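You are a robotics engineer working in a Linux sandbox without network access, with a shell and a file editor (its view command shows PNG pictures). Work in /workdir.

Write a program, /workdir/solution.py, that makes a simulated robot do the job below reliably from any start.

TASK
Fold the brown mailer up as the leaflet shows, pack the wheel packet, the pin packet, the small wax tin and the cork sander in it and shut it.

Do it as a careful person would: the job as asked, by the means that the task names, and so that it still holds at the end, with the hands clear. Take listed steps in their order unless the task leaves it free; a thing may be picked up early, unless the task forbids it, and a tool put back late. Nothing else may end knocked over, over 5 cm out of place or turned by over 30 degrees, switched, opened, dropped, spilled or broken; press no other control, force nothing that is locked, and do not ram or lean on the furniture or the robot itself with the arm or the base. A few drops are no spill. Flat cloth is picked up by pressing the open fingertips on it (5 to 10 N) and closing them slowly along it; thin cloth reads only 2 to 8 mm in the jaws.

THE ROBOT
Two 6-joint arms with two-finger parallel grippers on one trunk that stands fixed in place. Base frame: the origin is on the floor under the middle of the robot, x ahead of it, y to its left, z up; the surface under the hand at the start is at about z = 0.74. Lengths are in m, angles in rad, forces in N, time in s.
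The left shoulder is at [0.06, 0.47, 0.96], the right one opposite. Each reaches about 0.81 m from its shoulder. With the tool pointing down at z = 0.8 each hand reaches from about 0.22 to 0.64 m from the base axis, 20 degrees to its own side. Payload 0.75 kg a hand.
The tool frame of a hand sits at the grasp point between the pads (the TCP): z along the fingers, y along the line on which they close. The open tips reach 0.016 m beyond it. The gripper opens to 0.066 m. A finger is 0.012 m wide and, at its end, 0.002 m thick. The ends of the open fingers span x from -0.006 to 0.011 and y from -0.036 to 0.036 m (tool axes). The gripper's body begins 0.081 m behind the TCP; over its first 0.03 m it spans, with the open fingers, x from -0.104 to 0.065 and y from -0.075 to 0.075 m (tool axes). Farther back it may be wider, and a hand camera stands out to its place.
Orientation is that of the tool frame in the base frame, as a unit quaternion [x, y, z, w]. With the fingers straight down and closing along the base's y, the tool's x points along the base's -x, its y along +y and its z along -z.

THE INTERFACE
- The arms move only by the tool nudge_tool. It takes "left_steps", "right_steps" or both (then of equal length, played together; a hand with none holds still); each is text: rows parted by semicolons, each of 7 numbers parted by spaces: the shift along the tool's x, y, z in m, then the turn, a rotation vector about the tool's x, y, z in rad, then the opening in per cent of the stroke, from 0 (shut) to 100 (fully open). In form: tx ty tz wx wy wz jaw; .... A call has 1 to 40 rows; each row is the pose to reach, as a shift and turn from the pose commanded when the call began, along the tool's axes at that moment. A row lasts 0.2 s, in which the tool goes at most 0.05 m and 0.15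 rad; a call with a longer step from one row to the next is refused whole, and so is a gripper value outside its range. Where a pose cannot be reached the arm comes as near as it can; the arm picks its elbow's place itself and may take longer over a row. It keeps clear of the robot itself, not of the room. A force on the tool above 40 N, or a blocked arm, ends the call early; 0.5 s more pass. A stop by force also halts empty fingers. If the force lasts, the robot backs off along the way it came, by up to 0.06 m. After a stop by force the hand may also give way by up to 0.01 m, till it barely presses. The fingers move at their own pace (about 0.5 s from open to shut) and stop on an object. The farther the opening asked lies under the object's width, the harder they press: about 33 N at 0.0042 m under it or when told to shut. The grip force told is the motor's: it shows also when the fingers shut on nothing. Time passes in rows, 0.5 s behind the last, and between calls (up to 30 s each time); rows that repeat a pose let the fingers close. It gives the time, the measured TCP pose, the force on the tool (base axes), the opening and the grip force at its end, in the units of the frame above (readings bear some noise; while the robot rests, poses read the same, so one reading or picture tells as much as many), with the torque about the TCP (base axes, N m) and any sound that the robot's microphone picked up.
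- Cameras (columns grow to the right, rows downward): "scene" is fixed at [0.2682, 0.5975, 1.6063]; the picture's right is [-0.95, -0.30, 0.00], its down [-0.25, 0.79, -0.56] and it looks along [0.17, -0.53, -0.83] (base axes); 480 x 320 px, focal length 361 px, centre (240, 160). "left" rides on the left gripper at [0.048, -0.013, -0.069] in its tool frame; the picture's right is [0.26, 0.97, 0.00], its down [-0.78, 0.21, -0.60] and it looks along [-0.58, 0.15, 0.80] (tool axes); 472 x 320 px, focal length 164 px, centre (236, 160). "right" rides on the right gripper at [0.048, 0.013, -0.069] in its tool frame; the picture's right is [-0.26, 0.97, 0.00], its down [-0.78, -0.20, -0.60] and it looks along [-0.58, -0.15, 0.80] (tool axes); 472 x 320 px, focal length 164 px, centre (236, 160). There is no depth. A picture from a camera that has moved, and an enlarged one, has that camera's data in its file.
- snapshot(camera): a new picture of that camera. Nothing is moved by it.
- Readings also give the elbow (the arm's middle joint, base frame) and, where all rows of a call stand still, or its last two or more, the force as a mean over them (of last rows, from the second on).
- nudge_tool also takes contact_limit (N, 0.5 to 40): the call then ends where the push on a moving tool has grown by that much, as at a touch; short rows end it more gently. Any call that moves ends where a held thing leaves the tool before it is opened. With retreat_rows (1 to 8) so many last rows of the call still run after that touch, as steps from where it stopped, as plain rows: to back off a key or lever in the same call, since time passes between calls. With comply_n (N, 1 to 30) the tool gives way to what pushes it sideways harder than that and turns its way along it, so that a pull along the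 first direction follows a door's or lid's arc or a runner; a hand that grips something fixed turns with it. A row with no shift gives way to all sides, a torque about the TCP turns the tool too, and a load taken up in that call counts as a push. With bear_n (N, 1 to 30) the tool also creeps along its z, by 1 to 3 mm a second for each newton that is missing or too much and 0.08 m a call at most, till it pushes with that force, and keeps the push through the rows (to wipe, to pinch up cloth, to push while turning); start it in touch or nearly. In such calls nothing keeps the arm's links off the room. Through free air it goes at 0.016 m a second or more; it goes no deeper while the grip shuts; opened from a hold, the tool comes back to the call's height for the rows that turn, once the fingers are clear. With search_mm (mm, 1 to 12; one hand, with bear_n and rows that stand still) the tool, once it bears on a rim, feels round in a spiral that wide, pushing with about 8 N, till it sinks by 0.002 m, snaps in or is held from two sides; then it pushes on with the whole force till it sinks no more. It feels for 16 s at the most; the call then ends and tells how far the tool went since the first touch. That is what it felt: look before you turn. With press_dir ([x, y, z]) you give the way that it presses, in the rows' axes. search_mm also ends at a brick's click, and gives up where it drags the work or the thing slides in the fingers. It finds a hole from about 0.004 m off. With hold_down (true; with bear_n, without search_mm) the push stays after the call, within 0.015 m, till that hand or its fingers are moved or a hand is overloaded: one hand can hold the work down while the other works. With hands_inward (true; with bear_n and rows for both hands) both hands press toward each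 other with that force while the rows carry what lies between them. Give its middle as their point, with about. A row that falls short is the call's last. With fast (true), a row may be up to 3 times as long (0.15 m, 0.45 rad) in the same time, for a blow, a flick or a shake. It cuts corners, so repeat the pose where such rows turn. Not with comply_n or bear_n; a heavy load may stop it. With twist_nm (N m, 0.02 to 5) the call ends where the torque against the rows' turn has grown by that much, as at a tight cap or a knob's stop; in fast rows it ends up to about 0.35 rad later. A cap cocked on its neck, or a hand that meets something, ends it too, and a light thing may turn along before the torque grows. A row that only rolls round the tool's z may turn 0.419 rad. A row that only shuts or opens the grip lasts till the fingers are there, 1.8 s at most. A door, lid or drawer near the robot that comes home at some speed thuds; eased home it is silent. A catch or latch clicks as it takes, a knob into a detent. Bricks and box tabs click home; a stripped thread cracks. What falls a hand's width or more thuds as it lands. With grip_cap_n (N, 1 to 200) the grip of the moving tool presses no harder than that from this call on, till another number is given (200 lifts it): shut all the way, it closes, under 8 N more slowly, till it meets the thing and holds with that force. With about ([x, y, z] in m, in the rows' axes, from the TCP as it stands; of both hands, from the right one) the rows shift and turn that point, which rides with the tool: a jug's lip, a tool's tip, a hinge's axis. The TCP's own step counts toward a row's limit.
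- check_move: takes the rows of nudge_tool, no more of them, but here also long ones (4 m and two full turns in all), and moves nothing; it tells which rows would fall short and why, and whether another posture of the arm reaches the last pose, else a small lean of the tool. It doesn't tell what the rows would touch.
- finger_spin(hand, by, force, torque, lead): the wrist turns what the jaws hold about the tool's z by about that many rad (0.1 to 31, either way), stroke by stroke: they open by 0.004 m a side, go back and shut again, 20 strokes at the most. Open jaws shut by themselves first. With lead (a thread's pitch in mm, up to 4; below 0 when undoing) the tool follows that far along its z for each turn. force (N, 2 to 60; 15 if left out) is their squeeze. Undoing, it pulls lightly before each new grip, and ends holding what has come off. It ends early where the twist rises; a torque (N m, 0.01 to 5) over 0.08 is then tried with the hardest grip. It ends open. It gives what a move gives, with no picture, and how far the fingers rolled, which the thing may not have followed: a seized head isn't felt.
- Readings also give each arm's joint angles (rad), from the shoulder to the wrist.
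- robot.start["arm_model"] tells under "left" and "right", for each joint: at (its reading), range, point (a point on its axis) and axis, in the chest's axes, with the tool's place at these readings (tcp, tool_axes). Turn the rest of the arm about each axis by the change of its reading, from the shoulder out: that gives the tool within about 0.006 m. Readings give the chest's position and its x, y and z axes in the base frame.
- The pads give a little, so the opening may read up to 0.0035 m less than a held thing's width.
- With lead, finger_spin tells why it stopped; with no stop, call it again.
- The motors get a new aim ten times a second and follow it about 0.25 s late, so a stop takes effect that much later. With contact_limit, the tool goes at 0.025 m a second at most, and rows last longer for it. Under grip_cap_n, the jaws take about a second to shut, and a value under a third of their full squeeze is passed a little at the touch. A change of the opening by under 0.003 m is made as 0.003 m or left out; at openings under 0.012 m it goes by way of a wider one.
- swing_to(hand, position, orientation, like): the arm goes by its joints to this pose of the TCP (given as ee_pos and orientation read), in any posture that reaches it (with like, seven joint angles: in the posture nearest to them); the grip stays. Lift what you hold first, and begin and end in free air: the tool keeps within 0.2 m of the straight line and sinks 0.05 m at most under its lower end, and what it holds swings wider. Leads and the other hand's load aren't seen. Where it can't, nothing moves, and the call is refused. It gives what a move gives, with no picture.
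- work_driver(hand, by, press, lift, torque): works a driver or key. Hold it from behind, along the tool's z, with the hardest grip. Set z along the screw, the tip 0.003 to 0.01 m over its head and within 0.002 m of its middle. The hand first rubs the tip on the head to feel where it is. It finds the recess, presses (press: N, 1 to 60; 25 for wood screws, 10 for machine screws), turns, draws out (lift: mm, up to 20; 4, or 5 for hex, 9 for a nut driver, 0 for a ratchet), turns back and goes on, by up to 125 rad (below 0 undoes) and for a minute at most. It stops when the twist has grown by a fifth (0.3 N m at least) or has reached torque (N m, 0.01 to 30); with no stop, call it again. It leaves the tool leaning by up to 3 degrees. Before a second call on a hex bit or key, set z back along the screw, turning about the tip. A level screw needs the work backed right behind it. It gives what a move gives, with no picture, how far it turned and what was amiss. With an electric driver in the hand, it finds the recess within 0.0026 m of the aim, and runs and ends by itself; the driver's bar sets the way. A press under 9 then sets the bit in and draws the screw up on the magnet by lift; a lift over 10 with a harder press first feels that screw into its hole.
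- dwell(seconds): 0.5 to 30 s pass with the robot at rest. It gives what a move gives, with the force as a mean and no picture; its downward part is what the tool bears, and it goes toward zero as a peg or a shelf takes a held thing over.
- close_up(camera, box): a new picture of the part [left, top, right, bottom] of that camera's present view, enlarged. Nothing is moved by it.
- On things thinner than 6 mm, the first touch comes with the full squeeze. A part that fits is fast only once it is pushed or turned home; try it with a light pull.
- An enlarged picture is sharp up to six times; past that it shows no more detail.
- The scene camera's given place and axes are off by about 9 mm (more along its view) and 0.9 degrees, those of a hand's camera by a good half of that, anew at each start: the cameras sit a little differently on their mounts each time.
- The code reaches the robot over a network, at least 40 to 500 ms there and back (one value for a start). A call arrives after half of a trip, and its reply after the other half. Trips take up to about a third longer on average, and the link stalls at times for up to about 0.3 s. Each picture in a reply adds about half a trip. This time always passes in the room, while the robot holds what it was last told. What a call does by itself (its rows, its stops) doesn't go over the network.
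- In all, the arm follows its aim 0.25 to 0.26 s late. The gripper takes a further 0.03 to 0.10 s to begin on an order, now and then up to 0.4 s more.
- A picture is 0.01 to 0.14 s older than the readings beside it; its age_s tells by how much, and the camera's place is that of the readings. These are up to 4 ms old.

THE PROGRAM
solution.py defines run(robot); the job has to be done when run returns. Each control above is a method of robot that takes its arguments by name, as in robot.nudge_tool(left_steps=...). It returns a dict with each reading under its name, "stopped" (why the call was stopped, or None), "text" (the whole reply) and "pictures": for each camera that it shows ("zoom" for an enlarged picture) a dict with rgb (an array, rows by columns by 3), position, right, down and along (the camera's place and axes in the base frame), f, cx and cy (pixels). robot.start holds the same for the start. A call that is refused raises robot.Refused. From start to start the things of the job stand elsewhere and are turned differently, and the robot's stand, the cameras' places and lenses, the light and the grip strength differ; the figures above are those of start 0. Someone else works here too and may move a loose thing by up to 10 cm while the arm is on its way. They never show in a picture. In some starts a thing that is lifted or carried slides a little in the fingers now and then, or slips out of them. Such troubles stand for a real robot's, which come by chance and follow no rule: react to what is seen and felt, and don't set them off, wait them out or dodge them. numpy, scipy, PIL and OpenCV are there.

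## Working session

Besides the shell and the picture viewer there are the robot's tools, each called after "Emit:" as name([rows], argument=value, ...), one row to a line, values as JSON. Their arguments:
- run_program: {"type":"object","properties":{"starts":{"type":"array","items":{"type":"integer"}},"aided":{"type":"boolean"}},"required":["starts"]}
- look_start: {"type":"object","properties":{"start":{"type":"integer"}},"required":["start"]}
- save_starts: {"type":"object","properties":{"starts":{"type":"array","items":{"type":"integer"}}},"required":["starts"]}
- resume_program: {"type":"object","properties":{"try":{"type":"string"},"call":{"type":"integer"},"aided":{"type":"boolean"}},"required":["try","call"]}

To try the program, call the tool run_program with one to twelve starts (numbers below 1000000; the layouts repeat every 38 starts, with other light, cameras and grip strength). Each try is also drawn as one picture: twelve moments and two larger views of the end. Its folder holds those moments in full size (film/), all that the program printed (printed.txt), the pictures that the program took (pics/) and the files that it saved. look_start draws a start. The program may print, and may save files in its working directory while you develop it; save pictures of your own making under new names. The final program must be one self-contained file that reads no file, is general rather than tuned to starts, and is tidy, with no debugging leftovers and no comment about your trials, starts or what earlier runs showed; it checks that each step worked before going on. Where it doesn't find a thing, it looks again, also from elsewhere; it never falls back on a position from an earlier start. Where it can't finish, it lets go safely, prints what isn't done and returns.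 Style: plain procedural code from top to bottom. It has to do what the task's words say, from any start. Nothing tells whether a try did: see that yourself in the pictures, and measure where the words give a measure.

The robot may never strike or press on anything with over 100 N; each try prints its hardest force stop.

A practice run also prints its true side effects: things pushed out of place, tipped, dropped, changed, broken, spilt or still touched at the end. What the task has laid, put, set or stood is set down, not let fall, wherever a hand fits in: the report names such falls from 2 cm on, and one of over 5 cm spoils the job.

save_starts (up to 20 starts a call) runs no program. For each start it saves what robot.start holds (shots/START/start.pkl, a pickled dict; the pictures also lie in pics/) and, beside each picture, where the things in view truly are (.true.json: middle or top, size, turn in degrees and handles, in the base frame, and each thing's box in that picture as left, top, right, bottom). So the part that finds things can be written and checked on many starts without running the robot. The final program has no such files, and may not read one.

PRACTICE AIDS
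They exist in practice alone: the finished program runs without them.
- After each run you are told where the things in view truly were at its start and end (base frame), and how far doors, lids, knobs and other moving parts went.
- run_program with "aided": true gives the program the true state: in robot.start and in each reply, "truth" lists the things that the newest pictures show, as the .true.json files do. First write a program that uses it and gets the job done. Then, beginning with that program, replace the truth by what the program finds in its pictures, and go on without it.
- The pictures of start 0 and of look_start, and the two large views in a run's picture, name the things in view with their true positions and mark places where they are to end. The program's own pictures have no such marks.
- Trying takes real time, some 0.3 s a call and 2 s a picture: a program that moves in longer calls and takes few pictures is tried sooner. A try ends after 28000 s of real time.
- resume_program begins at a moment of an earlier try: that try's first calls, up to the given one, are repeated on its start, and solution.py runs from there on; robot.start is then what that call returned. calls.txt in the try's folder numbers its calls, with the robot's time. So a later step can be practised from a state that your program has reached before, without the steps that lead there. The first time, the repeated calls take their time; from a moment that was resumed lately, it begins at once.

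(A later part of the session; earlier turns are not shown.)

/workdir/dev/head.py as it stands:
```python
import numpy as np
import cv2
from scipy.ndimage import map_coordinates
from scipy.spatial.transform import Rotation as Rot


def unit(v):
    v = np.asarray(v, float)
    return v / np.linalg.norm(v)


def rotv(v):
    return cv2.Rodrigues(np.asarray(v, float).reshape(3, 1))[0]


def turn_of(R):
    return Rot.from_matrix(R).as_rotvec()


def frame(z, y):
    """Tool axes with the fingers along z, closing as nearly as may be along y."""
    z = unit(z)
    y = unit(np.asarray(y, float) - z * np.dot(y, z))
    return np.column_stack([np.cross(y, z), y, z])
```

```bash
cd /workdir; cat src/head.py src/kin.py src/arm.py
```

```text
"""Fold the roll-end mailer, pack the four goods in it and shut it.

Both arms are first calibrated on the flat blank. From then on a model of the mailer is fitted to the left hand's
pictures after each move. The left hand folds; the right one holds the mailer down and fetches the goods.
"""
import cv2
import numpy as np
from scipy.ndimage import map_coordinates
from scipy.spatial import cKDTree
from scipy.spatial.transform import Rotation as Rot

UP = np.array([0, 0, 1.0])
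S = {}  # what is known of the robot


class Trouble(Exception):
    pass


def unit(v):
    v = np.asarray(v, float)
    return v / np.linalg.norm(v)


def rotv(v):
    return cv2.Rodrigues(np.asarray(v, float).reshape(3, 1))[0]


def yawed(degrees):
    return rotv(UP * np.radians(degrees))


def turn_of(R):
    return Rot.from_matrix(R).as_rotvec()


def frame(z, y):
    """Tool axes with the fingers along z, closing as nearly as may be along y."""
    z = unit(z)
    y = unit(np.asarray(y, float) - z * np.dot(y, z))
    return np.column_stack([np.cross(y, z), y, z])


def leaning(way, tilt):
    """The direction that is tilted from straight down toward a level way."""
    return unit(np.asarray(way) * [1, 1, 0]) * np.sin(np.radians(tilt)) - UP * np.cos(np.radians(tilt))


def stages(table, n):
    """The rows of a table from its second on, with n steps from each to the next."""
    table = np.array(table, float)
    return [a + (b - a) * k / n for a, b in zip(table, table[1:]) for k in range(1, n + 1)]


# ---------------------------------------------------------------- the arms



SIDE = {'left': 1, 'right': -1}
UPPER, FORE, HAND, BEND = 0.3059, 0.2999, 0.1999, 0.1962


def shoulder(h):
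    return np.array([0.06, 0.47 * SIDE[h], 0.96])


def joints(h, p, R):
    """Joint angles (six) for a TCP pose, or None when the wrist is out of reach."""
    w = p - HAND * R[:, 2] - shoulder(h)
    d = np.linalg.norm(w)
    if not 0.1 < d < UPPER + FORE - 0.001:
        return None
    az = np.arctan2(w[1], w[0])
    line = np.arctan2(np.hypot(w[0], w[1]), w[2])
    upper = line - np.arccos((UPPER ** 2 + d * d - FORE ** 2) / (2 * UPPER * d))
    fore = line + np.arccos((FORE ** 2 + d * d - UPPER ** 2) / (2 * FORE * d))
    M = (rotv([0, 0, az]) @ rotv([0, fore, 0])).T @ R
    roll, pitch, spin = np.arctan2(M[1, 2], M[0, 2]), np.arccos(np.clip(M[2, 2], -1, 1)), np.arctan2(M[2, 1], -M[2, 0])
    k = -SIDE[h]
    return np.array([k * az, upper - BEND, fore - upper + BEND, k * roll, pitch, k * spin])


def pose_of(h, q):
    k = -SIDE[h]
    A = rotv([0, 0, k * q[0]])
    F = A @ rotv([0, q[1] + q[2], 0])
    R = F @ rotv([0, 0, k * q[3]]) @ rotv([0, q[4], 0]) @ rotv([0, 0, k * q[5]])
    return shoulder(h) + UPPER * (A @ rotv([0, q[1] + BEND, 0]))[:, 2] + FORE * F[:, 2] + HAND * R[:, 2], R


def jacobian(h, q):
    """Rows: TCP shift and turn (base axes) for a turn of each joint."""
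    p, R = pose_of(h, q)
    J = np.zeros((6, 6))
    for j in range(6):
        p1, R1 = pose_of(h, q + 1e-6 * np.eye(6)[j])
        M = R1 @ R.T
        J[:, j] = np.r_[p1 - p, M[2, 1], M[0, 2], M[1, 0]] / 1e-6
    return J


def weight(q):
    """Gravity's moment on the shoulder, in kg m."""
    return 0.741 * np.sin(q[1] + BEND) + 0.453 * np.sin(q[1] + q[2]) + 0.09 * np.sin(q[1] + q[2] + q[4] * np.cos(q[3]))


TIP = np.array([0.0025, 0, 0.016])
STIFF = np.array([250.0, 265, 227, 30, 100, 30])
STROKE = 0.066


def note_readings(reply):
    for h in SIDE:
        if h + '_ee_pos' in reply:
            a = S[h]
            a['p'] = np.array(reply[h + '_ee_pos'])
            a['R'] = Rot.from_quat(reply[h + '_orientation']).as_matrix()
            a['q'] = np.delete(reply[h + '_joint angles'], 2)
            a['q'][:3] += np.linalg.lstsq(jacobian(h, a['q'])[:3, :3], a['p'] - pose_of(h, a['q'])[0], rcond=0.05)[0]
            a['f'] = np.array(reply.get(h + '_mean force', reply[h + '_ft_force']))
            a['gap'] = reply[h + '_finger_gap']
    return reply


def call(name, **args):
    try:
        reply = getattr(S['robot'], name)(**args)
    except S['robot'].Refused as refusal:
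        raise Trouble('%s was refused: %s' % (name, refusal))
    S['clicks'] += sum(row.count('click') for row in reply['text'].split('\n') if row.startswith('heard'))
    return note_readings(reply)


def tip_pose(h, q):
    """Where the fingertips truly are at these joint readings."""
    p, R = pose_of(h, q + S[h]['off'])
    return p + R @ TIP, R


def tip(h):
    return tip_pose(h, S[h]['q'])[0]


def finger(h, way):
    """The tip of the finger that lies toward this way."""
    P, R = tip_pose(h, S[h]['q'])
    return P + R[:, 1] * np.sign(R[:, 1] @ way) * S[h]['gap'] / 2


def aim(h):
    return tip_pose(h, S[h]['want'])


def reading_for(h, P, R):
    q = joints(h, P - R @ TIP, R)
    return None if q is None else q - S[h]['off']


def easy(h, P, R):
    """Whether the arm takes this pose well inside its joints' ranges."""
    q = reading_for(h, P, R)
    return q is not None and 0.3 < q[4] < 2.1 and abs(q[3]) < 2.7 and abs(q[5]) < 2.9 and q[1] < 1.15 and 0.4 < q[2] < 2.68


def handy(h, P, z, y):
    """Tool axes along z and y, turned the way round that twists the wrist less."""
    ways = [frame(z, y), frame(z, -y)]
    twists = [reading_for(h, P, R) for R in ways]
    return ways[int(np.argmin([9 if q is None else abs(q[5]) for q in twists]))]


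def lag(h, q, way):
    """How far the command must lead each joint as it moves this way (-1 to 1) against its friction."""
    load, trim = weight(q), S[h]['trim']
    friction = np.array([0.003, 0.003 + 0.019 * load, 0.007, 0.003, 0.005, 0.003])
    return way * friction + np.array([0, -0.026 * load, -0.004, 0, 0, 0]) + np.where(way > 0, trim[0], trim[1]) * np.abs(way)


def forget_aim(h):
    a = S[h]
    a['cmd'], a['want'], a['way'] = (a['p'], a['R']), a['q'].copy(), np.zeros(6)


def settle(h):
    """Command the pose that the arm reads, so that the command is known again."""
    p, R = S[h]['p'], S[h]['R']
    call('swing_to', hand=h, position=p.tolist(), orientation=Rot.from_matrix(R).as_quat().tolist())
    S[h]['cmd'], S[h]['want'], S[h]['pressing'] = (p, R), S[h]['q'].copy(), False


def line(h, points, step=0.03, turn=0.1):
    """Joint rows that take the fingertips straight through points, each (place, axes, opening in mm)."""
    p, R = aim(h)
    rows = []
    for p1, R1, jaw in points:
        w = turn_of(R.T @ R1)
        n = max(1, int(np.ceil(max(np.linalg.norm(p1 - p) / step, np.linalg.norm(w) / turn) - 1e-6)))
        for k in range(1, n + 1):
            q = reading_for(h, p + (p1 - p) * k / n, R @ rotv(w * k / n))
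            if q is None:
                raise Trouble('the %s arm cannot reach %s' % (h, np.round(p1, 3)))
            rows.append((q, jaw))
        p, R = p1, R1
    return rows


def sweep(h, q0, q1):
    """Joint angles on the way from q0 to q1, all turning evenly."""
    n = int(max(np.abs(q1 - q0).max() / 0.1, np.abs((q1 - q0)[[1, 2, 4]].sum()) / 0.1,
                np.linalg.norm(pose_of(h, q1)[0] - pose_of(h, q0)[0]) / 0.035)) + 1
    return stages([q0, q1], n)


def percent(jaw):
    return np.clip(jaw / 10 / STROKE, 0, 100)


def play(h, rows, push=0, learn=False, **options):
    """Play joint rows, pushing down with push newtons. Gives False if a held thing left the fingers on the way."""
    a = S[h]
    start, last, steps = a['q'], a['q'], [a['cmd']]
    for q, jaw in rows:
        a['way'] = np.clip(a['way'] + (q - last) / 0.0015, -1, 1)
        p1, R1 = pose_of(h, q + lag(h, q, a['way']) - (jacobian(h, q)[2] * push / STIFF if push else 0))
        (p, R), last = steps[-1][:2], q
        w = turn_of(R.T @ R1)
        n = int(max(np.linalg.norm(p1 - p) / 0.048, np.linalg.norm(w) / 0.145)) + 1
        steps += [(p + (p1 - p) * k / n, R @ rotv(w * k / n), jaw) for k in range(1, n + 1)]
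    steps = steps[1:]
    while steps:
        p0, R0 = a['cmd']
        turns = [turn_of(R0.T @ R) for _, R, _ in steps[:40]]
        n = next((k for k, w in enumerate(turns) if np.linalg.norm(w) > 2.8), len(turns))
        text = ';'.join(' '.join('%.6f' % x for x in [*(R0.T @ (p - p0)), *w, percent(jaw)]) for (p, _, jaw), w in zip(steps[:n], turns))
        a['cmd'], a['jaw'], steps = steps[n - 1][:2], steps[n - 1][2], steps[n:]
        reply = call('nudge_tool', **{h + '_steps': text}, **options)
        if reply['stopped'] or 'out of reach' in reply['text']:
            forget_aim(h)
            if 'left the tool' in str(reply['stopped']):
                return False
            raise Trouble(reply['stopped'] or 'a move of the %s arm fell short' % h)
    a['want'] = rows[-1][0]
    if learn:
        moved = (np.abs(a['way']) > 0.99) & ((a['q'] - start) * a['way'] > 0.004)
        miss = np.clip(a['want'] - a['q'], -0.01, 0.01) * moved
        a['trim'] += 0.6 * np.array([miss * (a['way'] > 0), miss * (a['way'] < 0)])
    return True


def follow(h, points, step=0.03, turn=0.1, **options):
    """Play through the points, going on where the robot stops because the card leaves the fingers."""
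    for _ in range(4):
        if play(h, line(h, points, step, turn), **options):
            return
        near = np.argmin([np.linalg.norm(p[0] - tip(h)) for p in points])
        points = points[min(near + 1, len(points) - 1):]


def go(h, P, R=None, jaw=None, **options):
    follow(h, [(P, aim(h)[1] if R is None else R, S[h]['jaw'] if jaw is None else jaw)], **options)


def away(h, shift):
    """Draw the hand off from what it touches."""
    go(h, aim(h)[0] + shift, step=0.015)
    if S[h]['pressing']:
        settle(h)


def bear(h, points, force, **options):
    """Follow the points while pushing straight down with this force."""
    S[h]['pressing'] = True
    return play(h, line(h, points), bear_n=force, press_dir=(S[h]['cmd'][1].T @ -UP).tolist(), **options)


def land(h, P, force=4):
    """Lower the fingertips onto whatever lies at P until they press lightly."""
    go(h, P + UP * 0.018, step=0.015, learn=True)
    go(h, P + UP * 0.006, step=0.006, learn=True)
    free = S[h]['f'][2]
    for z in np.arange(0.0045, -0.012, -0.0015):
        go(h, P + UP * z)
        if S[h]['f'][2] - free > force:
            return
    raise Trouble('the %s hand felt nothing where the mailer should be' % h)


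def grip(h, jaw, force=200):
    """Move only the fingers; gives the gap in mm at which they come to rest."""
    S[h]['jaw'] = jaw
    for _ in range(4):
        gap = S[h]['gap']
        call('nudge_tool', **{h + '_steps': '0 0 0 0 0 0 %.1f' % percent(jaw)}, grip_cap_n=force)
        if abs(S[h]['gap'] - gap) < 0.001 or abs(S[h]['gap'] - jaw / 1000) < 0.001:
            break
    return S[h]['gap'] * 1000


def begin(robot):
    S.update(robot=robot, clicks=0, edge=0.1)
    for h in SIDE:
        S[h] = dict(off=np.zeros(6), mount=np.zeros(6), way=np.zeros(6), trim=np.zeros((2, 6)), casts=[])
    note_readings(robot.start)
    for h in SIDE:
        a, picture = S[h], robot.start['pictures'][h]
        a['lens'] = a['R'].T @ (picture['position'] - a['p'])
        a['ray'] = a['R'].T @ unit(picture['along'] - 0.33 * picture['down'])  # passes just clear of the fingers
    call('dwell', seconds=0.5)
    for h in SIDE:
        settle(h)
        S[h]['jaw'] = S[h]['gap'] * 1000
```

```bash
cd /workdir; cat src/model.py src/sight.py
```

```text
# ---------------------------------------------------------------- the mailer

# The blank, in mm: u to the right, v toward the lid. Each panel: parent, a point on its crease, crease direction, outline.
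CARD = 3.0
TABLE = 0.74


def mirrored(half):
    return half + [(-u, v) for u, v in half[::-1]]


PANELS = {
    'base': (None, None, None, mirrored([(93.3, -56.5), (93.3, 56.5)])),
    'front': ('base', (0, -56.5), (-1, 0), mirrored([(4.2, -104.6), (8.8, -108.6), (11, -114.8), (89.9, -114.8), (89.9, -56.5)])),
    'back': ('base', (0, 56.5), (1, 0), mirrored([(89.9, 56.5), (89.9, 114.4)])),
    'lid': ('back', (0, 114.4), (1, 0), mirrored([(82.2, 114.4), (82.2, 224.6)])),
    'flap': ('lid', (0, 224.3), (1, 0), mirrored([(77.3, 224.6), (77.2, 254.2), (75.5, 262.9), (70.7, 270.4), (62.7, 275.2), (55, 276.7)])),
}
EAR = [(89.9, 59.6), (137.8, 59.7), (141.8, 63.7), (141.8, 96.7), (117.6, 110.6), (89.9, 112.5)]
for tag, sign in (('R', 1), ('L', -1)):
    for name, parent, crease, outline in (
            ('outer', 'base', 93.3, [(93.3, -56.9), (99, -57.8), (151.3, -57.8), (151.3, 57.8), (99, 57.8), (93.3, 56.9)]),
            ('top', 'outer' + tag, 151.3, [(151.3, -53.7), (158, -53.5), (158, 53.5), (151.3, 53.7)]),
            ('inner', 'top' + tag, 158, [(158, -53.5), (213.5, -50.6), (213.5, 50.6), (158, 53.5)]),
            ('earF', 'front', 89.9, [(u, -v) for u, v in EAR[::-1]]),
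            ('earB', 'back', 89.9, EAR),
            ('wing', 'lid', 81.9, [(82.2, 117.5), (91.2, 119), (98.8, 123), (106.5, 129.3), (114.6, 138.8), (123.3, 150.9),
                                   (130.4, 163.7), (130.4, 200.8), (82.2, 217.6)])):
        PANELS[name + tag] = (parent, (sign * crease, 0), (0, -sign), [(sign * u, v) for u, v in outline[::sign]])
CREASES = list(PANELS)[1:]
BOX = dict.fromkeys(['x', 'y', 'yaw'] + CREASES, 0.0)  # its place, heading and crease angles (degrees)


def fold(angles):
    """Each panel's rotation and offset in the mailer's frame, for crease angles in degrees."""
    out = {}
    for name, (parent, at, axis, _) in PANELS.items():
        if parent is None:
            out[name] = np.eye(3), np.zeros(3)
            continue
        R0, t0 = out[parent]
        c, s = np.cos(np.radians(angles.get(name, 0))), np.sin(np.radians(angles.get(name, 0)))
        x, y = axis
        R = np.array([[c + x * x * (1 - c), 0, y * s], [0, c + y * y * (1 - c), -x * s], [-y * s, x * s, c]])
        p = np.array([at[0], at[1], CARD / 2])
        out[name] = R0 @ R, t0 + R0 @ (p - R @ p)
    return out


def box_frame():
    return np.array([BOX['x'], BOX['y'], TABLE]), yawed(BOX['yaw'])


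def W(u, v, z):
    """A point of the mailer's frame, given in mm, in the base frame."""
    c, B = box_frame()
    return c + B @ np.array([u, v, z]) / 1000


def D(u, v, z):
    return box_frame()[1] @ np.array([u, v, z], float)


# ---------------------------------------------------------------- fitting the mailer to pictures

def as_view(h, picture):
    """A hand picture with what the fit needs: how far each pixel is card (+) or table (-), and the arm's readings."""
    rgb = picture['rgb'].astype(np.float32)
    soft = cv2.GaussianBlur(rgb, (0, 0), 0.9)
    if S[h]['gap'] > 0.06:  # the open fingers fill the lower corners, and they are grey
        fingers = np.vstack([soft[200:, :150].reshape(-1, 3), soft[200:, -150:].reshape(-1, 3)]) + 4
        fingers = fingers[fingers[:, 1] >= min(29, np.percentile(fingers[:, 1], 70))]
        S[h]['casts'].append(np.median(fingers / fingers[:, 1:2], axis=0))
    cast = np.median(S[h]['casts'], axis=0).astype(np.float32)
    rgb, soft = rgb / cast, soft / cast
    tone = np.log((soft[..., 0] + 10) / (soft[..., 1] + 10))
    card = np.sign(tone) * np.clip((np.abs(tone) - 0.05) / 0.07, 0, 1)
    _, labels, stats, _ = cv2.connectedComponentsWithStats(np.uint8(card < -0.5))
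    table = np.zeros(card.shape, np.uint8)
    green = np.uint8((card < -0.5) & (stats[labels, cv2.CC_STAT_AREA] > 700))
    if green.any():
        cv2.fillConvexPoly(table, cv2.convexHull(cv2.findNonZero(green)), 1)
    table = cv2.dilate(table, np.ones((11, 11)))
    p, R = pose_of(h, S[h]['q'])
    view = dict(h=h, q=S[h]['q'].copy(), f=picture['f'], middle=np.array([picture['cx'], picture['cy']]) - 0.5,
                at=R.T @ (picture['position'] - p), axes=R.T @ np.column_stack([picture[k] for k in ('right', 'down', 'along')]),
                rgb=cv2.GaussianBlur(rgb, (0, 0), 0.6), contrast=cv2.GaussianBlur(rgb[..., 0] - rgb[..., 1], (0, 0), 0.7))
    at, axes = camera(view)
    rows, columns = np.indices(card.shape)
    rays = np.dstack([columns - view['middle'][0], rows - view['middle'][1], 0 * rows + view['f']]) @ axes.T
    ahead = at[0] + rays[..., 0] * (TABLE - at[2]) / np.minimum(rays[..., 2], -1)
    return dict(view, table=table, card=card * table * ((ahead > S['edge']) | (card < 0)))  # the floor is as brown as the card


def camera(view):
    """The true place and axes of the camera that took the view."""
    a = S[view['h']]
    p, R = pose_of(view['h'], view['q'] + a['off'])
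    return p + R @ (view['at'] + a['mount'][:3]), R @ rotv(a['mount'][3:]) @ view['axes']


def pixels(view, X):
    return view['middle'] + view['f'] * X[..., :2] / np.maximum(X[..., 2:], 0.01)


def sample(image, at):
    return map_coordinates(image, [at[..., 1], at[..., 0]], order=1)


def bare(views, X):
    """Which of the points X show the bare table in some view."""
    cameras = [camera(view) for view in views]
    return np.any([sample(view['card'], pixels(view, (X - at) @ axes)) < -0.5 for view, (at, axes) in zip(views, cameras)], axis=0)


def placed():
    """Each panel's axes (for mm) and origin in the base frame."""
    c, B = box_frame()
    return [(B @ M / 1000, c + B @ t / 1000) for M, t in fold(BOX).values()]


OUTLINES = [np.array([(u, v, CARD / 2) for u, v in panel[3]]) for panel in PANELS.values()]


def silhouette(view, panels, shrink=1):
    """Where the mailer, as it is believed to be, covers the view."""
    at, axes = camera(view)
    mask = np.zeros(np.array(view['card'].shape) // shrink, np.uint8)
    for outline, (M, t) in zip(OUTLINES, panels):
        X = (outline @ M.T + t - at) @ axes
        if X[:, 2].min() < 0.02:
            X = np.linspace(X, np.roll(X, -1, 0), 20, axis=1).reshape(-1, 3)
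            X = X[X[:, 2] > 0.02]
        if len(X) > 2:
            cv2.fillPoly(mask, [np.int32(((pixels(view, X) + 0.5) / shrink - 0.5) * 16)], 1, shift=4)
    return mask


def overlap(views):
    """Card less table under the believed mailer, in pixels."""
    panels, total = placed(), 0
    for view in views:
        if 'small' not in view:
            view['small'] = cv2.resize(view['card'], None, fx=0.5, fy=0.5, interpolation=cv2.INTER_AREA)
        total += 4 * float(view['small'][silhouette(view, panels, 2) > 0].sum())
    return total


def climb(views, free, rounds=4):
    """Change the free values, each (store, key, step), by ever smaller steps while the overlap grows."""
    best = overlap(views)
    for scale in 0.5 ** np.arange(rounds):
        for _ in range(12):
            before = best
            for store, key, step in free:
                for way in (1, -1):
                    store[key] += way * step * scale
                    score = overlap(views)
                    if score > best + 8:
                        best = score
                        break
                    store[key] -= way * step * scale
            if best == before:
                break
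    return best


def rim_points():
    """Points along every panel's rim, with the panel's number and the rim's direction."""
    rows = []
    for k, outline in enumerate(OUTLINES):
        for a, b in zip(outline, np.roll(outline, -1, 0)):
            n = int(np.linalg.norm(b - a) / 4)
            points = [a + (b - a) * (i + 0.5) / n for i in range(n)]
            rows += [(k, *p, *unit(b - a)) for p in points if abs(p[0]) < 213 or abs(p[1]) < 16]
    rows = np.array(rows)
    return rows[:, 0].astype(int), rows[:, 1:4], rows[:, 4:]


RIM_PANEL, RIM, RIM_WAY = rim_points()


def rim_pixels(view, panels, which, points):
    at, axes = camera(view)
    M, t = (np.array(part)[which] for part in zip(*panels))
    return pixels(view, (np.einsum('nij,nj->ni', M, points) + t - at) @ axes)


def match_edges(view, reach):
    """Pair the rim points of the believed silhouette with the steps from card to table within reach."""
    panels = placed()
    mask = silhouette(view, panels)
    at = rim_pixels(view, panels, RIM_PANEL, RIM)
    along = rim_pixels(view, panels, RIM_PANEL, RIM + RIM_WAY) - at
    length = np.linalg.norm(along, axis=1) + 1e-9
    normal = along[:, ::-1] * [1, -1] / length[:, None]
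    covered = [sample(mask, at + normal * s) + sample(mask, at + normal * s * 2) for s in (2, -2)]
    normal[covered[0] > 0] *= -1
    keep = ((covered[0] == 0) != (covered[1] == 0)) & (np.abs(at - view['middle']) < view['middle'] - 3).all(1) & (length < 8)
    which, points, at, normal = RIM_PANEL[keep], RIM[keep], at[keep], normal[keep]
    outward = ((rim_pixels(view, panels, which, points + UP) - at) * normal).sum(1)
    points = points + np.sign(outward)[:, None] * UP * CARD / 2
    at = rim_pixels(view, panels, which, points)
    s = np.arange(-reach - 2.5, reach + 2.6, 0.5)
    ray = at[:, None] + normal[:, None] * s[:, None]
    contrast, card = sample(view['contrast'], ray), sample(view['card'], ray)
    drop = contrast[:, 4:-6] - contrast[:, 6:-4]
    step = drop * ((card[:, :-10] > 0.3) & (card[:, 10:] < -0.3))
    peak = (step * (1 - 0.3 * np.abs(s[5:-5]) / reach)).argmax(1)
    top = step[np.arange(len(peak)), peak]
    near = np.clip(drop - 0.6 * top[:, None], 0, None) * (np.abs(np.arange(drop.shape[1]) - peak[:, None]) < 5)
    shift = near @ s[5:-5] / (near.sum(1) + 1e-9)
    found = top > 3
    inside, outside = card[:, len(s) // 2 - 7], card[:, len(s) // 2 + 7]
    return dict(which=which[found], points=points[found], normal=normal[found], goal=(at + normal * shift[:, None])[found],
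                weight=np.minimum(1, 2 * length[keep][found]), seen=which[found & (np.abs(shift) < 2)],
                wrong=which[(inside < -0.5) | (outside > 0.5) & ~(found & (np.abs(shift) < 2))])


def refine(views, free, reaches=(8, 5, 3, 2)):
    """Fit the free values, each (store, key, spread), to the edges in the views."""
    moved = np.zeros(len(free))
    for reach in reaches:
        edges = [match_edges(view, reach) for view in views]

        def misses():
            panels = placed()
            return np.concatenate([((rim_pixels(view, panels, e['which'], e['points']) - e['goal']) * e['normal']).sum(1)
                                   for view, e in zip(views, edges)])

        miss, J = misses(), []
        for store, key, s in free:
            store[key] += s * 1e-3
            J.append((misses() - miss) * 1e3)
            store[key] -= s * 1e-3
        J, change = np.array(J).T, np.zeros(len(free))
        for _ in range(6):
            scale = max(0.6, reach / 4)
            weight = np.concatenate([e['weight'] for e in edges]) / (scale ** 2 + (miss + J @ change) ** 2) / 4
            H = J.T @ (J * weight[:, None]) + np.eye(len(free))
            change = -np.linalg.solve(H, J.T @ (weight * miss) + moved)
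        moved += change
        for (store, key, s), d in zip(free, change):
            store[key] += d * s


def agreement(views):
    """How many rim points lie on an edge that is seen, and how many where the picture says otherwise."""
    edges = [match_edges(view, 2) for view in views]
    return sum(len(e['seen']) for e in edges), sum(len(e['wrong']) for e in edges)
```

```bash
cd /workdir; cat src/roam.py src/work.py
```

```text
# ---------------------------------------------------------------- moving about and looking

def face_points():
    """Points spread over every panel, with the panel's number."""
    rows = []
    for k, outline in enumerate(OUTLINES):
        low, high = outline.min(0), outline.max(0)
        rows += [(k, u, v, CARD / 2) for u in np.arange(low[0] + 6, high[0], 10) for v in np.arange(low[1] + 6, high[1], 10)
                 if cv2.pointPolygonTest(np.float32(outline[:, :2]), (u, v), False) > 0]
    rows = np.array(rows)
    return np.r_[rows[:, 0].astype(int), RIM_PANEL], np.r_[rows[:, 1:], RIM]


FACE_PANEL, FACE = face_points()


def balls(h, q, jaw):
    """The middles and radii of balls that enclose the hand and the forearm."""
    parts = [(0, s * (jaw / 2 + y), -z, r) for s in (1, -1) for y, z, r in ((2, 4, 5), (5, 16, 10), (9, 33, 15), (13, 53, 20), (16, 75, 25))]
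    parts += [(0, y, -102, 21) for y in (-60, -30, 0, 30, 60)]
    parts += [(50, -13 * SIDE[h], -99, 21), (-10, 0, -132, 32), (-52, 0, -134, 28), (-90, 0, -134, 30), (0, 0, -175, 40), (0, 0, -216, 42)]
    parts = np.array(parts) / 1000
    P, R = tip_pose(h, q)
    X = P + parts[:, :3] @ R.T
    elbow = shoulder(h) + UPPER * (rotv(UP * -SIDE[h] * q[0]) @ rotv([0, q[1] + BEND, 0]))[:, 2]
    return np.r_[X, np.linspace(X[-1], elbow, 6)[1:]], np.r_[parts[:, 3], [0.045] * 5]


def surroundings(h, but=None):
    """What an arm has to keep clear of: the mailer and the goods as points, and the other arm as balls."""
    M, t = (np.array(part)[FACE_PANEL] for part in zip(*placed()))
    points = [np.einsum('nij,nj->ni', M, FACE) + t]
    for name, (place, yaw) in THINGS.items():
        if name != but:
            face = np.stack(np.meshgrid(*[np.linspace(-0.5, 0.5, 7)] * 2, [0]), -1).reshape(-1, 3) * GOODS[name] / 1000
            points.append(place + face @ yawed(yaw).T)
    other = 'right' if h == 'left' else 'left'
    return cKDTree(np.vstack(points)), balls(other, S[other]['q'], S[other]['jaw'])


def room(h, q, jaw, around):
    """The least distance of the arm from the mailer, the goods, the other arm, the table, the robot's stand and the leaflet."""
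    tree, (others, radii) = around
    X, r = balls(h, q, jaw)
    height = X[:, 2] - TABLE
    gaps = [tree.query(X)[0], (np.linalg.norm(X[:, None] - others, axis=2) - radii).min(1) - 0.02, height,
            np.maximum(X[:, 0] - 0.18, X[:, 2] - 0.835), 0.61 - X[:, 0] + 0.3 * height]
    return (np.min(gaps, axis=0) - r).min()


def upright(R):
    axis = np.cross(R[:, 2], -UP)
    return rotv(axis / (np.linalg.norm(axis) + 1e-9) * np.arccos(np.clip(-R[2, 2], -1, 1))) @ R


def travel(h, P, R, jaw):
    """Take the hand through free air to a pose, by the first of some ways that keeps clear of everything."""
    start, goal = S[h]['want'], reading_for(h, P, R)
    if goal is None:
        raise Trouble('the %s arm cannot reach %s' % (h, np.round(P, 3)))
    around, wide = surroundings(h), max(jaw, S[h]['jaw'])
    need = [min(0.025, room(h, q, wide, around) - 0.002) for q in (start, goal)]

    def stops(P, R):
        yield None
        for rise, axes in ((0.04, R), (0.09, upright(R)), (0.17, upright(R))):
            for aside in (0, D(0, -0.07, 0), unit((P - W(0, 30, 0)) * [1, 1, 0]) * 0.07):
                if easy(h, P + UP * rise + aside, axes):
                    yield reading_for(h, P + UP * rise + aside, axes)

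    ways = [[start] + [q for q in (a, b) if q is not None] + [goal] for a in stops(*aim(h)) for b in stops(P, R)]
    ways.sort(key=lambda way: np.linalg.norm(np.diff(way, axis=0) * [3, 3, 3, 1, 1, 0.5], axis=1).sum() + 0.1 * len(way))
    best, ends = (-9, None), [aim(h)[0], P]
    for way in ways:
        rows, spare = [q for a, b in zip(way, way[1:]) for q in sweep(h, a, b) + [b]], 9
        for q in rows:
            asked = min(0.025, *[n + 0.25 * np.linalg.norm(tip_pose(h, q)[0] - end) for n, end in zip(need, ends)])
            spare = min(spare, room(h, q, wide, around) - asked)
            if spare < best[0]:
                break
        if spare > best[0]:
            best = spare, rows
        if spare > 0:
            break
    if not play(h, [(q, jaw) for q in best[1][:-1]], learn=True):
        travel(h, P, R, jaw)


def park(h):
    """Lift the hand off, if it holds the mailer down, and take it out of the other's way."""
    if S[h]['pressing']:
        away(h, UP * 0.04)
    P = np.array([0.33, 0.58, 0.98]) if h == 'left' else np.array([0.35, -0.35, 0.95])
    if np.linalg.norm(aim(h)[0] - P) > 0.02:
        travel(h, P, frame(-UP, np.cross(UP, P - shoulder(h))), S[h]['jaw'])


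def snapshot(h):
    call('dwell', seconds=0.5)
    return as_view(h, call('snapshot', camera=h)['pictures'][h])


def gaze(h, target, way, tilt, distance, spins=range(-150, 151, 30), jaw=0):
    """A view of the target, looking as nearly as the arm can along the level way; a list of one, or none."""
    a, options = S[h], []
    for aside, steeper, farther in np.ndindex(5, 3, 2):
        d = leaning(yawed(20 * (aside - 2)) @ way, tilt - 10 * steeper)
        for spin in spins:
            R = frame(d, np.cross(UP, target - shoulder(h))) @ yawed(spin * SIDE[h]) @ frame(a['ray'], [0, 1, 0]).T
            P = target - d * (distance + 0.05 * farther) + R @ (TIP - a['lens'])
            if easy(h, P, R):
                q = reading_for(h, P, R)
                options.append((abs(aside - 2) + steeper + farther + 0.3 * np.abs(q - a['want']).max(), q))
    around = surroundings(h)
    for _, q in sorted(options, key=lambda option: option[0]):
        if room(h, q, jaw, around) > 0.03:
            travel(h, *tip_pose(h, q), jaw)
            return [snapshot(h)]
    return []


def fits(views):
    seen, wrong = agreement(views)
    return seen > 40 * len(views) and wrong < 0.3 * seen


ROUND = {  # azimuth from the arm's own direction, tilt, distance and spin of the views that calibrate each arm
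    'left': [(-30, 40, 0.38, -150), (-30, 40, 0.38, 90), (0, 17, 0.42, 0), (-120, 40, 0.26, -150), (90, 40, 0.26, -30),
             (-60, 40, 0.32, -60), (0, 40, 0.26, 60), (120, 20, 0.26, 90), (-90, 40, 0.26, 60), (60, 40, 0.26, -120)],
    'right': [(30, 40, 0.32, 30), (-30, 40, 0.26, -30), (0, 40, 0.38, -120), (-60, 40, 0.38, -150), (0, 40, 0.38, 150), (30, 20, 0.38, 150)]}


def survey(h, target, some):
    return [view for azimuth, tilt, distance, spin in some
            for view in gaze(h, target, yawed(azimuth * SIDE[h]) @ (target - shoulder(h)), tilt, distance, [spin], 66)]


def table_edge(views):
    """How far ahead the table surely begins."""
    for x in np.arange(0.16, 0.32, 0.005):
        if bare(views, np.linspace([x, -0.3, TABLE], [x, 0.6, TABLE], 90)).mean() > 0.3:
            break
    return x + 0.008


def calibrate():
    """Find the flat blank, and from it the errors of the joints' readings and of the cameras' mounts."""
    place = [(BOX, 'x', 0.05), (BOX, 'y', 0.05), (BOX, 'yaw', 10)]
    errors = {h: [(S[h]['off'], k, s) for k, s in enumerate((0.02, 0.012, 0.012, 0.07, 0.03, 0.05))]
              + [(S[h]['mount'], k, 0.007) for k in range(6)] for h in SIDE}
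    for x, y in ((0.37, 0.2), (0.37, 0.3), (0.35, 0.1), (0.37, 0.2)):
        park('right')
        views, guesses = survey('left', np.array([x, y, TABLE]), ROUND['left'][:3]), []
        for yaw in range(-180, 180, 30):
            BOX.update(x=x, y=y, yaw=yaw)
            S['left']['off'][:] = S['left']['mount'][:] = 0
            climb(views, [(BOX, 'x', 0.06), (BOX, 'y', 0.06), (BOX, 'yaw', 12)], 3)
            refine(views, place + errors['left'][:6], (20, 12, 8, 5, 3))
            guesses.append((np.subtract(*agreement(views)), dict(BOX), S['left']['off'].copy()))
        score, box, S['left']['off'][:] = max(guesses, key=lambda guess: guess[0])
        BOX.update(box)
        if score < 100:
            continue
        target = np.clip(W(0, 30, 0), [0.33, 0.14, 0], [0.40, 0.26, 1])
        views += survey('left', target, ROUND['left'][3:])
        refine(views, place + errors['left'], (16, 12, 8, 5, 3, 2))
        park('left')
        more = survey('right', target - [0, 0.1, 0], ROUND['right'])
        park('right')
        refine(more, errors['right'], (24, 24, 16, 12, 8, 5, 3, 2))
        refine(views + more, place + errors['left'] + errors['right'], (3, 2, 2, 2))
        if len(more) > 3 and sum(not fits([view]) for view in views + more) < 3:
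            S['edge'] = table_edge(views + more)
            return
    raise Trouble('the flat mailer was not found')


def fit_mailer(views, loose):
    """Fit the mailer's place and creases to the views; the loose creases may be far from what is expected."""
    expected = dict(BOX)
    place = [(BOX, 'x', 0.016), (BOX, 'y', 0.016), (BOX, 'yaw', 6)]
    for _ in range(2):
        for name in loose:
            angles = [a for a in expected[name] + np.arange(-120, 121, 6) if -70 < a < 130]
            scores = []
            for BOX[name] in angles:
                scores.append(overlap(views) - 0.4 * len(views) * abs(BOX[name] - expected[name]))
            BOX[name] = angles[np.argmax(scores)]
        climb(views, place)
    refine(views, place + [(BOX, name, 10 if name in loose else 2) for name in CREASES])
    return fits(views)


def look(*loose, su=-1):
    """Find the mailer anew, mainly from its side su, with the angles of the loose creases."""
    expected, views = dict(BOX), []
    distance = 0.33 if BOX['back'] > 30 and BOX['lid'] < 60 else 0.27
    for way, farther in (((0, 1), 0), ((-su, 0), 0), ((su, 0), 0), ((-su, 1), 0.1), ((su, 1), 0.1), ((-su, -1), 0.1)):
        views = views[-2:] + gaze('left', W(su * 40, 0, 20), D(*way, 0), 35, distance + farther)
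        for doubts in (loose, CREASES[:4] + list(loose)) if len(views) > 1 else ():
            if fit_mailer(views, doubts):
                return
            BOX.update(expected)
    raise Trouble('the mailer was not found again')


# ---------------------------------------------------------------- handling the card

def named(panel, su):
    """The panel on the side su: -1 is the mailer's left, 1 its right."""
    return panel + ('R' if su > 0 else 'L')


def on_panel(panel, at, angles, off=0):
    """The point off mm beyond a panel's outer face."""
    M, t = fold(angles)[panel]
    return W(*(M @ [*at, -off] + t))


def panel_pose(hold, angles, jaw=0):
    """The fingers on both faces of a panel; hold is its name, a place and a heading on it, and the hand's way round."""
    panel, at, heading, sign = hold
    M = fold(angles)[panel][0]
    return on_panel(panel, at, angles, -CARD / 2), frame(D(*(M @ unit([*heading, 0]))), sign * D(*M[:, 2])), jaw


def toward(azimuth, tilt, su):
    """Tool axes, camera on top, for fingers tilted toward an azimuth (0 inward from the side su, 90 toward the lid)."""
    way = D(-su * np.cos(np.radians(azimuth)), np.sin(np.radians(azimuth)), 0)
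    return frame(leaning(way, tilt), np.cross(way, UP))


def approach(pose, out, rise=0.04):
    """Bring the left hand to a pose, the last stretch straight from out."""
    P, R, jaw = pose
    travel('left', P + out + UP * rise, R, jaw)
    go('left', P + out, step=0.015, learn=True)
    go('left', P, step=0.008)


def pinch(thickness):
    if abs(grip('left', 0) - thickness) > 0.6 * thickness:
        raise Trouble('the fingers missed the card')


def lead(points, **options):
    """Lead the card that the left hand grips."""
    if not play('left', line('left', points, **options)):
        raise Trouble('the card slipped from the fingers')


def let_go(jaw, back=0.05):
    grip('left', jaw)
    away('left', -aim('left')[1][:, 2] * back)


def carry(x, y, yaw, **options):
    """Move the left hand so that the mailer slides with it to this place and heading."""
    (P, R), start = aim('left'), W(0, 0, 0)
    shift, turn = [x, y, TABLE] - start, (yaw - BOX['yaw'] + 180) % 360 - 180
    points = [(start + shift * s + yawed(turn * s) @ (P - start), yawed(turn * s) @ R, S['left']['jaw']) for s in np.arange(1, 9) / 8]
    held = play('left', line('left', points, 0.01, 0.05), **options)
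    turn = np.degrees(turn_of(aim('left')[1] @ R.T)[2])
    BOX['x'], BOX['y'], _ = aim('left')[0] + yawed(turn) @ (start - P)
    BOX['yaw'] += turn
    if not held:
        raise Trouble('the mailer slipped from the fingers')


def stands_at(x, y, yaw, near=0.015, degrees=6):
    return np.hypot(BOX['x'] - x, BOX['y'] - y) < near and abs((BOX['yaw'] - yaw + 180) % 360 - 180) < degrees


def hold_down(su, at=(84, -14), jaw=50):
    """Pin the side su with the right hand's open fingertips: on its finished wall, or where it lies flat."""
    if S['right']['pressing']:
        return
    if BOX[named('outer', su)] > 45:
        P, R = W(su * at[0], at[1], 60), toward(0, 45, su)
    else:
        P, jaw = W(su * 188, 0, CARD), 66
        out = P - shoulder('right')
        R = frame(leaning(out, np.interp(np.hypot(*out[:2]), [0.55, 0.64, 0.72], [5, 28, 47])), np.cross(UP, out))
    travel('left', W(-su * 130, -60, 170), aim('left')[1], S['left']['jaw'])
    travel('right', P + UP * 0.06 + D(su * 0.03, 0, 0), R, jaw)
    land('right', P)
    bear('right', [(*aim('right'), jaw)] * 6, 16, hold_down=True)
    look(su=-su)


# ---------------------------------------------------------------- front and back walls

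def slide_blank(x):
    """Draw the flat blank to where the left arm has room round it: first aside, then square."""
    for _ in range(6):
        if stands_at(x, 0.33, -85, 0.025, 10):
            return
        P = W(-186, 0, CARD)
        travel('left', P + UP * 0.05, handy('left', P, -UP, D(0, 1, 0)), 66)
        land('left', P)
        S['left']['pressing'] = True
        aside = BOX['y'] < 0.29
        carry(x, 0.33, BOX['yaw'] if aside else -85, bear_n=6)
        away('left', UP * 0.06)
        look()
    raise Trouble('the blank would not slide into place')


def pinch_roll(ear, sv):
    """Raise a flat ear a little: one fingertip presses behind its crease, the other takes its edge, and the hand rolls."""
    roll, squeeze, give = (34, 5, 7) if BOX[ear] < 8 else (40, 3, 10)
    inward, pivot = D(1, 0, 0), W(-81.8, sv * 80, CARD)
    R = handy('left', pivot, -UP, inward)

    def pose(angle, jaw=66):
        M = rotv(D(0, np.radians(angle), 0))
        return pivot - M @ inward * STROKE / 2, M @ R, jaw

    def heights(angle, force):
        bear('left', [pose(angle)] * 3, force)
        return finger('left', -inward)[2], finger('left', inward)[2]

    P, tilted, _ = pose(-5)
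    travel('left', P + UP * 0.06, tilted, 66)
    grip('left', 66, squeeze)
    land('left', P + UP * 0.003)
    pivot += aim('left')[0] - P
    table, angle = heights(-5, 12)[0], 0.5
    outer, inner = heights(angle, 12)
    step = inner - table
    if step > 0.0015:
        for _ in range(4):
            miss = outer - inner + step - 0.0007  # the outer fingertip is to skim the table
            if abs(miss) < 0.00025:
                break
            angle -= 0.8 * np.degrees(miss / STROKE)
            outer, inner = heights(angle, 14)
        gap = grip('left', 43.6, squeeze)
        if gap > 47:
            bear('left', [pose(angle + (roll - angle) * (k / 36) ** 1.6, gap - give) for k in range(1, 37)], 10)
            BOX[ear] += 12
            away('left', UP * 0.005)
            grip('left', 66)
            P, level, _ = pose(5)
            go('left', P + UP * 0.04, level, step=0.006)
    away('left', UP * 0.03)


def take_ear(hold, angles, jaw):
    P, R, _ = panel_pose(hold, angles)
    approach((P, R, jaw), -unit(R[:, 2] * [1, 1, 0]) * 0.035, 0.05)
    pinch(CARD)


def bend(hold, wall, path):
    """Lead the gripped ear through pairs of angles, its wall's and its own."""
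    for a, b in zip(path, path[1:]):
        steps = stages([a, b], int(np.abs(np.subtract(a, b)).max() / 4) + 1)
        lead([panel_pose(hold, {wall: w, hold[0]: e}) for w, e in steps])
        BOX[wall], BOX[hold[0]] = b


def crease_ear(wall, ear, sv, station):
    """Take the raised ear by its faces, set the blank straight by it, and crease it well."""
    hold, level = (ear, (-118, sv * 82), (1, 0), -1), BOX[wall]
    take_ear(hold, {wall: level, ear: 42}, 40)
    carry(*station)
    bend(hold, wall, [(level, 42), (level, 118), (level, 62)])
    let_go(24)
    BOX[ear] = 57


def lift_wall(wall, ear, sv, station):
    """Lever the wall up by its ear, and far enough over that it stays upright."""
    hold, start = (ear, (-101, sv * 103), (0.86, -sv * 0.51), sv), (BOX[wall], BOX[ear])
    take_ear(hold, BOX, 26)
    path = [pair for pair in ((30, 40), (50, 20), (90, 0)) if pair[0] > start[0] + 5]
    bend(hold, wall, [start] + path[:-1])
    carry(*station)
    bend(hold, wall, [(BOX[wall], BOX[ear]), (90, 0), (125, -25), (145, -50)])
    P, R, _ = panel_pose(hold, {wall: 155, ear: -58})
    for k, force in enumerate((16, 22, 24)):  # dragged the way that the wall folds, the table's friction helps
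        bear('left', [(P + D(0, -sv * 0.001 * (8 * k + i), 0), R, 0) for i in range(8)], force)
    settle('left')
    BOX['x'], BOX['y'], _ = W(0, -sv * 16, 0)
    bend(hold, wall, [(145, -50), (125, -25), (97, 0)])
    let_go(24, 0.07)
    BOX[wall] = 83


def raise_wall(wall, flat_station, half_station):
    sv, ear = (1, 'earB') if wall == 'back' else (-1, 'earF')
    for _ in range(14):
        if BOX[wall] > 72:
            return
        if BOX[ear + 'L'] + 0.8 * BOX[wall] > 47:
            lift_wall(wall, ear + 'L', sv, half_station)
            look(wall, ear + 'L', ear + 'R')
            continue
        if BOX[ear + 'L'] > 21:
            crease_ear(wall, ear + 'L', sv, flat_station)
        else:
            pinch_roll(ear + 'L', sv)
        look(ear + 'L')
    raise Trouble('the %s wall would not stand' % wall)


# ---------------------------------------------------------------- ears and side walls

def back_ear_pose(su, angle):
    """The shut fingertips behind the back ear."""
    ear = named('earB', su)
    P = on_panel(ear, (su * 130, 72), {'back': BOX['back'], ear: angle}, 4.5)
    return P, toward(np.interp(angle, [70, 160], [0, 65]), np.interp(angle, [30, 90], [44, 38]), su), 0


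def front_ear_pose(su, angle):
    """One fingertip outside the front wall, the other outside its ear."""
    ear = named('earF', su)
    angles, off = {'front': BOX['front'], ear: angle}, 9 * np.cos(np.radians(angle / 2))
    a, b = on_panel('front', (su * 60, -95), angles, off), on_panel(ear, (su * 120, -95), angles, off)
    return (a + b) / 2, frame(leaning(D(0, 1, 0), np.interp(angle, [0, 120], [10, 0])), b - a), np.linalg.norm(a - b) * 1000


def fold_ears(su):
    back, front = named('earB', su), named('earF', su)
    for _ in range(4):
        if min(BOX[back], BOX[front]) > 65:
            return
        hold_down(-su)
        if BOX[back] <= 65:
            start = min(BOX[back], 0) - 15
            approach(back_ear_pose(su, start), D(su * 0.05, 0, 0.04))
            follow('left', [back_ear_pose(su, e) for e in [*np.arange(start, 166, 5), *range(150, 69, -10)]])
            away('left', -aim('left')[1][:, 2] * 0.07)
            BOX[back] = 85
        if BOX[front] <= 65:
            start = min(BOX[front], 0) - 5
            approach(front_ear_pose(su, start), D(0, -0.012, 0), 0.06)
            follow('left', [front_ear_pose(su, e) for e in [*np.arange(start, 164, 4), *range(150, 69, -10)]])
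            away('left', UP * 0.07)
            BOX[front] = 86
        look(back, front, su=su)
    raise Trouble('the ears would not stay in')


def tipped_pose(su, wall, angle, drop=0):
    """The grip on the front wall while the mailer is tipped over its crease on the side su."""
    P, R, _ = panel_pose(('front', (-su * 30, -100), (su * 0.64, 0.77), 1), {'front': wall})
    M, pivot = rotv(D(0, su * np.radians(angle), 0)), W(su * 93.3, 0, CARD / 2)
    return pivot + M @ (P - pivot) - UP * drop, M @ R, 0


def start_side(su, station):
    """Tip the mailer onto its side, so that the table creases the outer wall and a finger gets under it."""
    outer = named('outer', su)
    for _ in range(4):
        if BOX[outer] > 20 and stands_at(*station):
            return
        park('right')
        look(su=su)
        wall = BOX['front']
        P, R, _ = tipped_pose(su, wall, 0)
        approach((P, R, 40), -R[:, 2] * 0.04)
        pinch(CARD)
        if BOX[outer] <= 20:
            lead([tipped_pose(su, wall, e, 0.002 * min(1, e / 20)) for e in range(4, 81, 4)])
            BOX[outer] = 35
            lead([tipped_pose(su, wall, e) for e in range(76, -1, -4)])
        lead([tipped_pose(su, 91, 0)])
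        carry(*station)
        let_go(26)
        look(outer, su=su)
    raise Trouble('the outer wall would not rise')


WRAP = [  # outer wall, top strip, inner wall; the hand's tilt and its lean toward the front; its place on the inner wall
    (22, 0, 0, 48, 15, 25, 42), (50, 2, 2, 48, 18, 28, 42), (75, 4, 4, 48, 22, 32, 42), (90, 14, 12, 46, 26, 36, 42),
    (90, 45, 12, 40, 32, 40, 42), (90, 65, 12, 32, 38, 42, 42)]
OVER_HIGH_EARS = [(90, 75, 30, 20, 43, 42, 37), (90, 75, 57, 8, 47, 42, 32), (90, 75, 80, 0, 50, 42, 28), (90, 72, 100, 0, 50, 42, 27)]
OVER_LOW_EARS = [(90, 90, 15, 18, 40, 42, 40), (90, 90, 45, 2, 40, 42, 38)]


def astride(su, inner_tip, tilt, lean, gap, jaw):
    """The hand over the side wall with its inner fingertip at a place of the mailer's frame."""
    tilt, lean = np.radians([tilt, lean])
    y, z = np.array([-su * np.cos(tilt), 0, np.sin(tilt)]), np.array([-su * np.sin(tilt), np.tan(lean), -np.cos(tilt)])
    return W(*(inner_tip - y * gap / 2)), frame(D(*z), D(*y) * -su), jaw


def wrap_pose(su, outer, top, inner, tilt, lean, v, r):
    """One fingertip on the inner wall, the other finger behind the outer wall."""
    M, t = fold({named('outer', su): outer, named('top', su): top, named('inner', su): inner})[named('inner', su)]
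    b = M @ [su * (158 + r), v, 0] + t
    gap = np.clip((96 - su * b[0]) / np.cos(np.radians(tilt)) + np.interp(inner, [12, 55], [10, 0]), 12, 66)
    return astride(su, b, tilt, lean, gap, gap)


def squeeze_pose(su, tilt, lean, z, spare):
    """The fingers on both faces of the double wall, spare mm wider than it."""
    shut = 9 + max(0, (60 - z) * np.tan(np.radians(-tilt - 7.5)))
    return astride(su, np.array([su * 85.5, 42, z]), tilt, lean, shut - spare, shut + spare)


def roll_side(su):
    """Raise the outer wall, roll the inner wall over the ears and squeeze the two together."""
    low = BOX[named('outer', -su)] > 45  # the other side, when finished, keeps the walls upright and the ears low
    approach(wrap_pose(su, *WRAP[0]), D(su * 0.035, 0, 0.015), 0.06)
    follow('left', [wrap_pose(su, *row) for row in stages(WRAP + (OVER_LOW_EARS if low else OVER_HIGH_EARS), 5)])
    BOX.update({named('outer', su): 90, named('top', su): 80, named('inner', su): 100})
    if low:
        follow('left', [squeeze_pose(su, -17, 40, 25, 15)], 0.004, 0.04)  # so tilted, the inner finger lifts the tabs over the base
        grip('left', S['left']['jaw'], 18)
        follow('left', [squeeze_pose(su, -17, 40, 25 + (15 - spare) / 4, spare) for spare in range(14, -5, -1)])
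        grip('left', 0, 18)
        follow('left', [(*squeeze_pose(su, tilt, 50 + 0.6 * tilt, 28, 0)[:2], 0) for tilt in range(-16, 1)])
    else:
        grip('left', 0, 16)
    for force in (10, 16, 22, 22):
        bear('left', [(*aim('left'), 0)] * 5, force)
    grip('left', 24)
    away('left', UP * 0.07 - aim('left')[1][:, 2] * 0.03)


def press_tabs(su):
    P = W(su * 88, -30, 62)
    travel('left', P + UP * 0.05, handy('left', P, leaning(D(0, 1, 0), 5), D(0, 1, 0)), 0)
    land('left', P)
    for force in (12, 22):
        bear('left', [(*aim('left'), 0)] * 8, force)
    away('left', UP * 0.06)
    BOX.update({named('top', su): 90, named('inner', su): 90, 'back': 88, 'front': 89})


def finish_side(su):
    """Roll the side wall over and press it until both tabs have clicked into the base."""
    side = [named(panel, su) for panel in ('outer', 'top', 'inner')]
    clicks = S.setdefault(named('clicks', su), S['clicks'])
    for _ in range(7):
        rolled = BOX[side[0]] > 82 and BOX[side[1]] + BOX[side[2]] > 160
        if rolled and S['clicks'] >= clicks + 2:
            return
        hold_down(-su)
        if rolled:
            press_tabs(su)
        else:
            roll_side(su)
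        look(*side, 'back', su=su)
    raise Trouble('the tabs would not click home')


def move_mailer(su, *stations):
    """Slide the mailer through the stations by its finished wall on the side su."""
    for _ in range(4):
        if stands_at(*stations[-1]):
            return
        park('right')
        look(su=su)
        approach((W(su * 90, -18, 34), frame(leaning(D(0, 1, 0), 6), D(1, 0, 0)), 36), UP * 0.04)
        pinch(9)
        for station in stations:
            if station is stations[-1] or not stands_at(*stations[-1], 1, 100):
                carry(*station)
        grip('left', 36)
        away('left', UP * 0.07)
        look(su=su)
    raise Trouble('the mailer would not slide into place')
```

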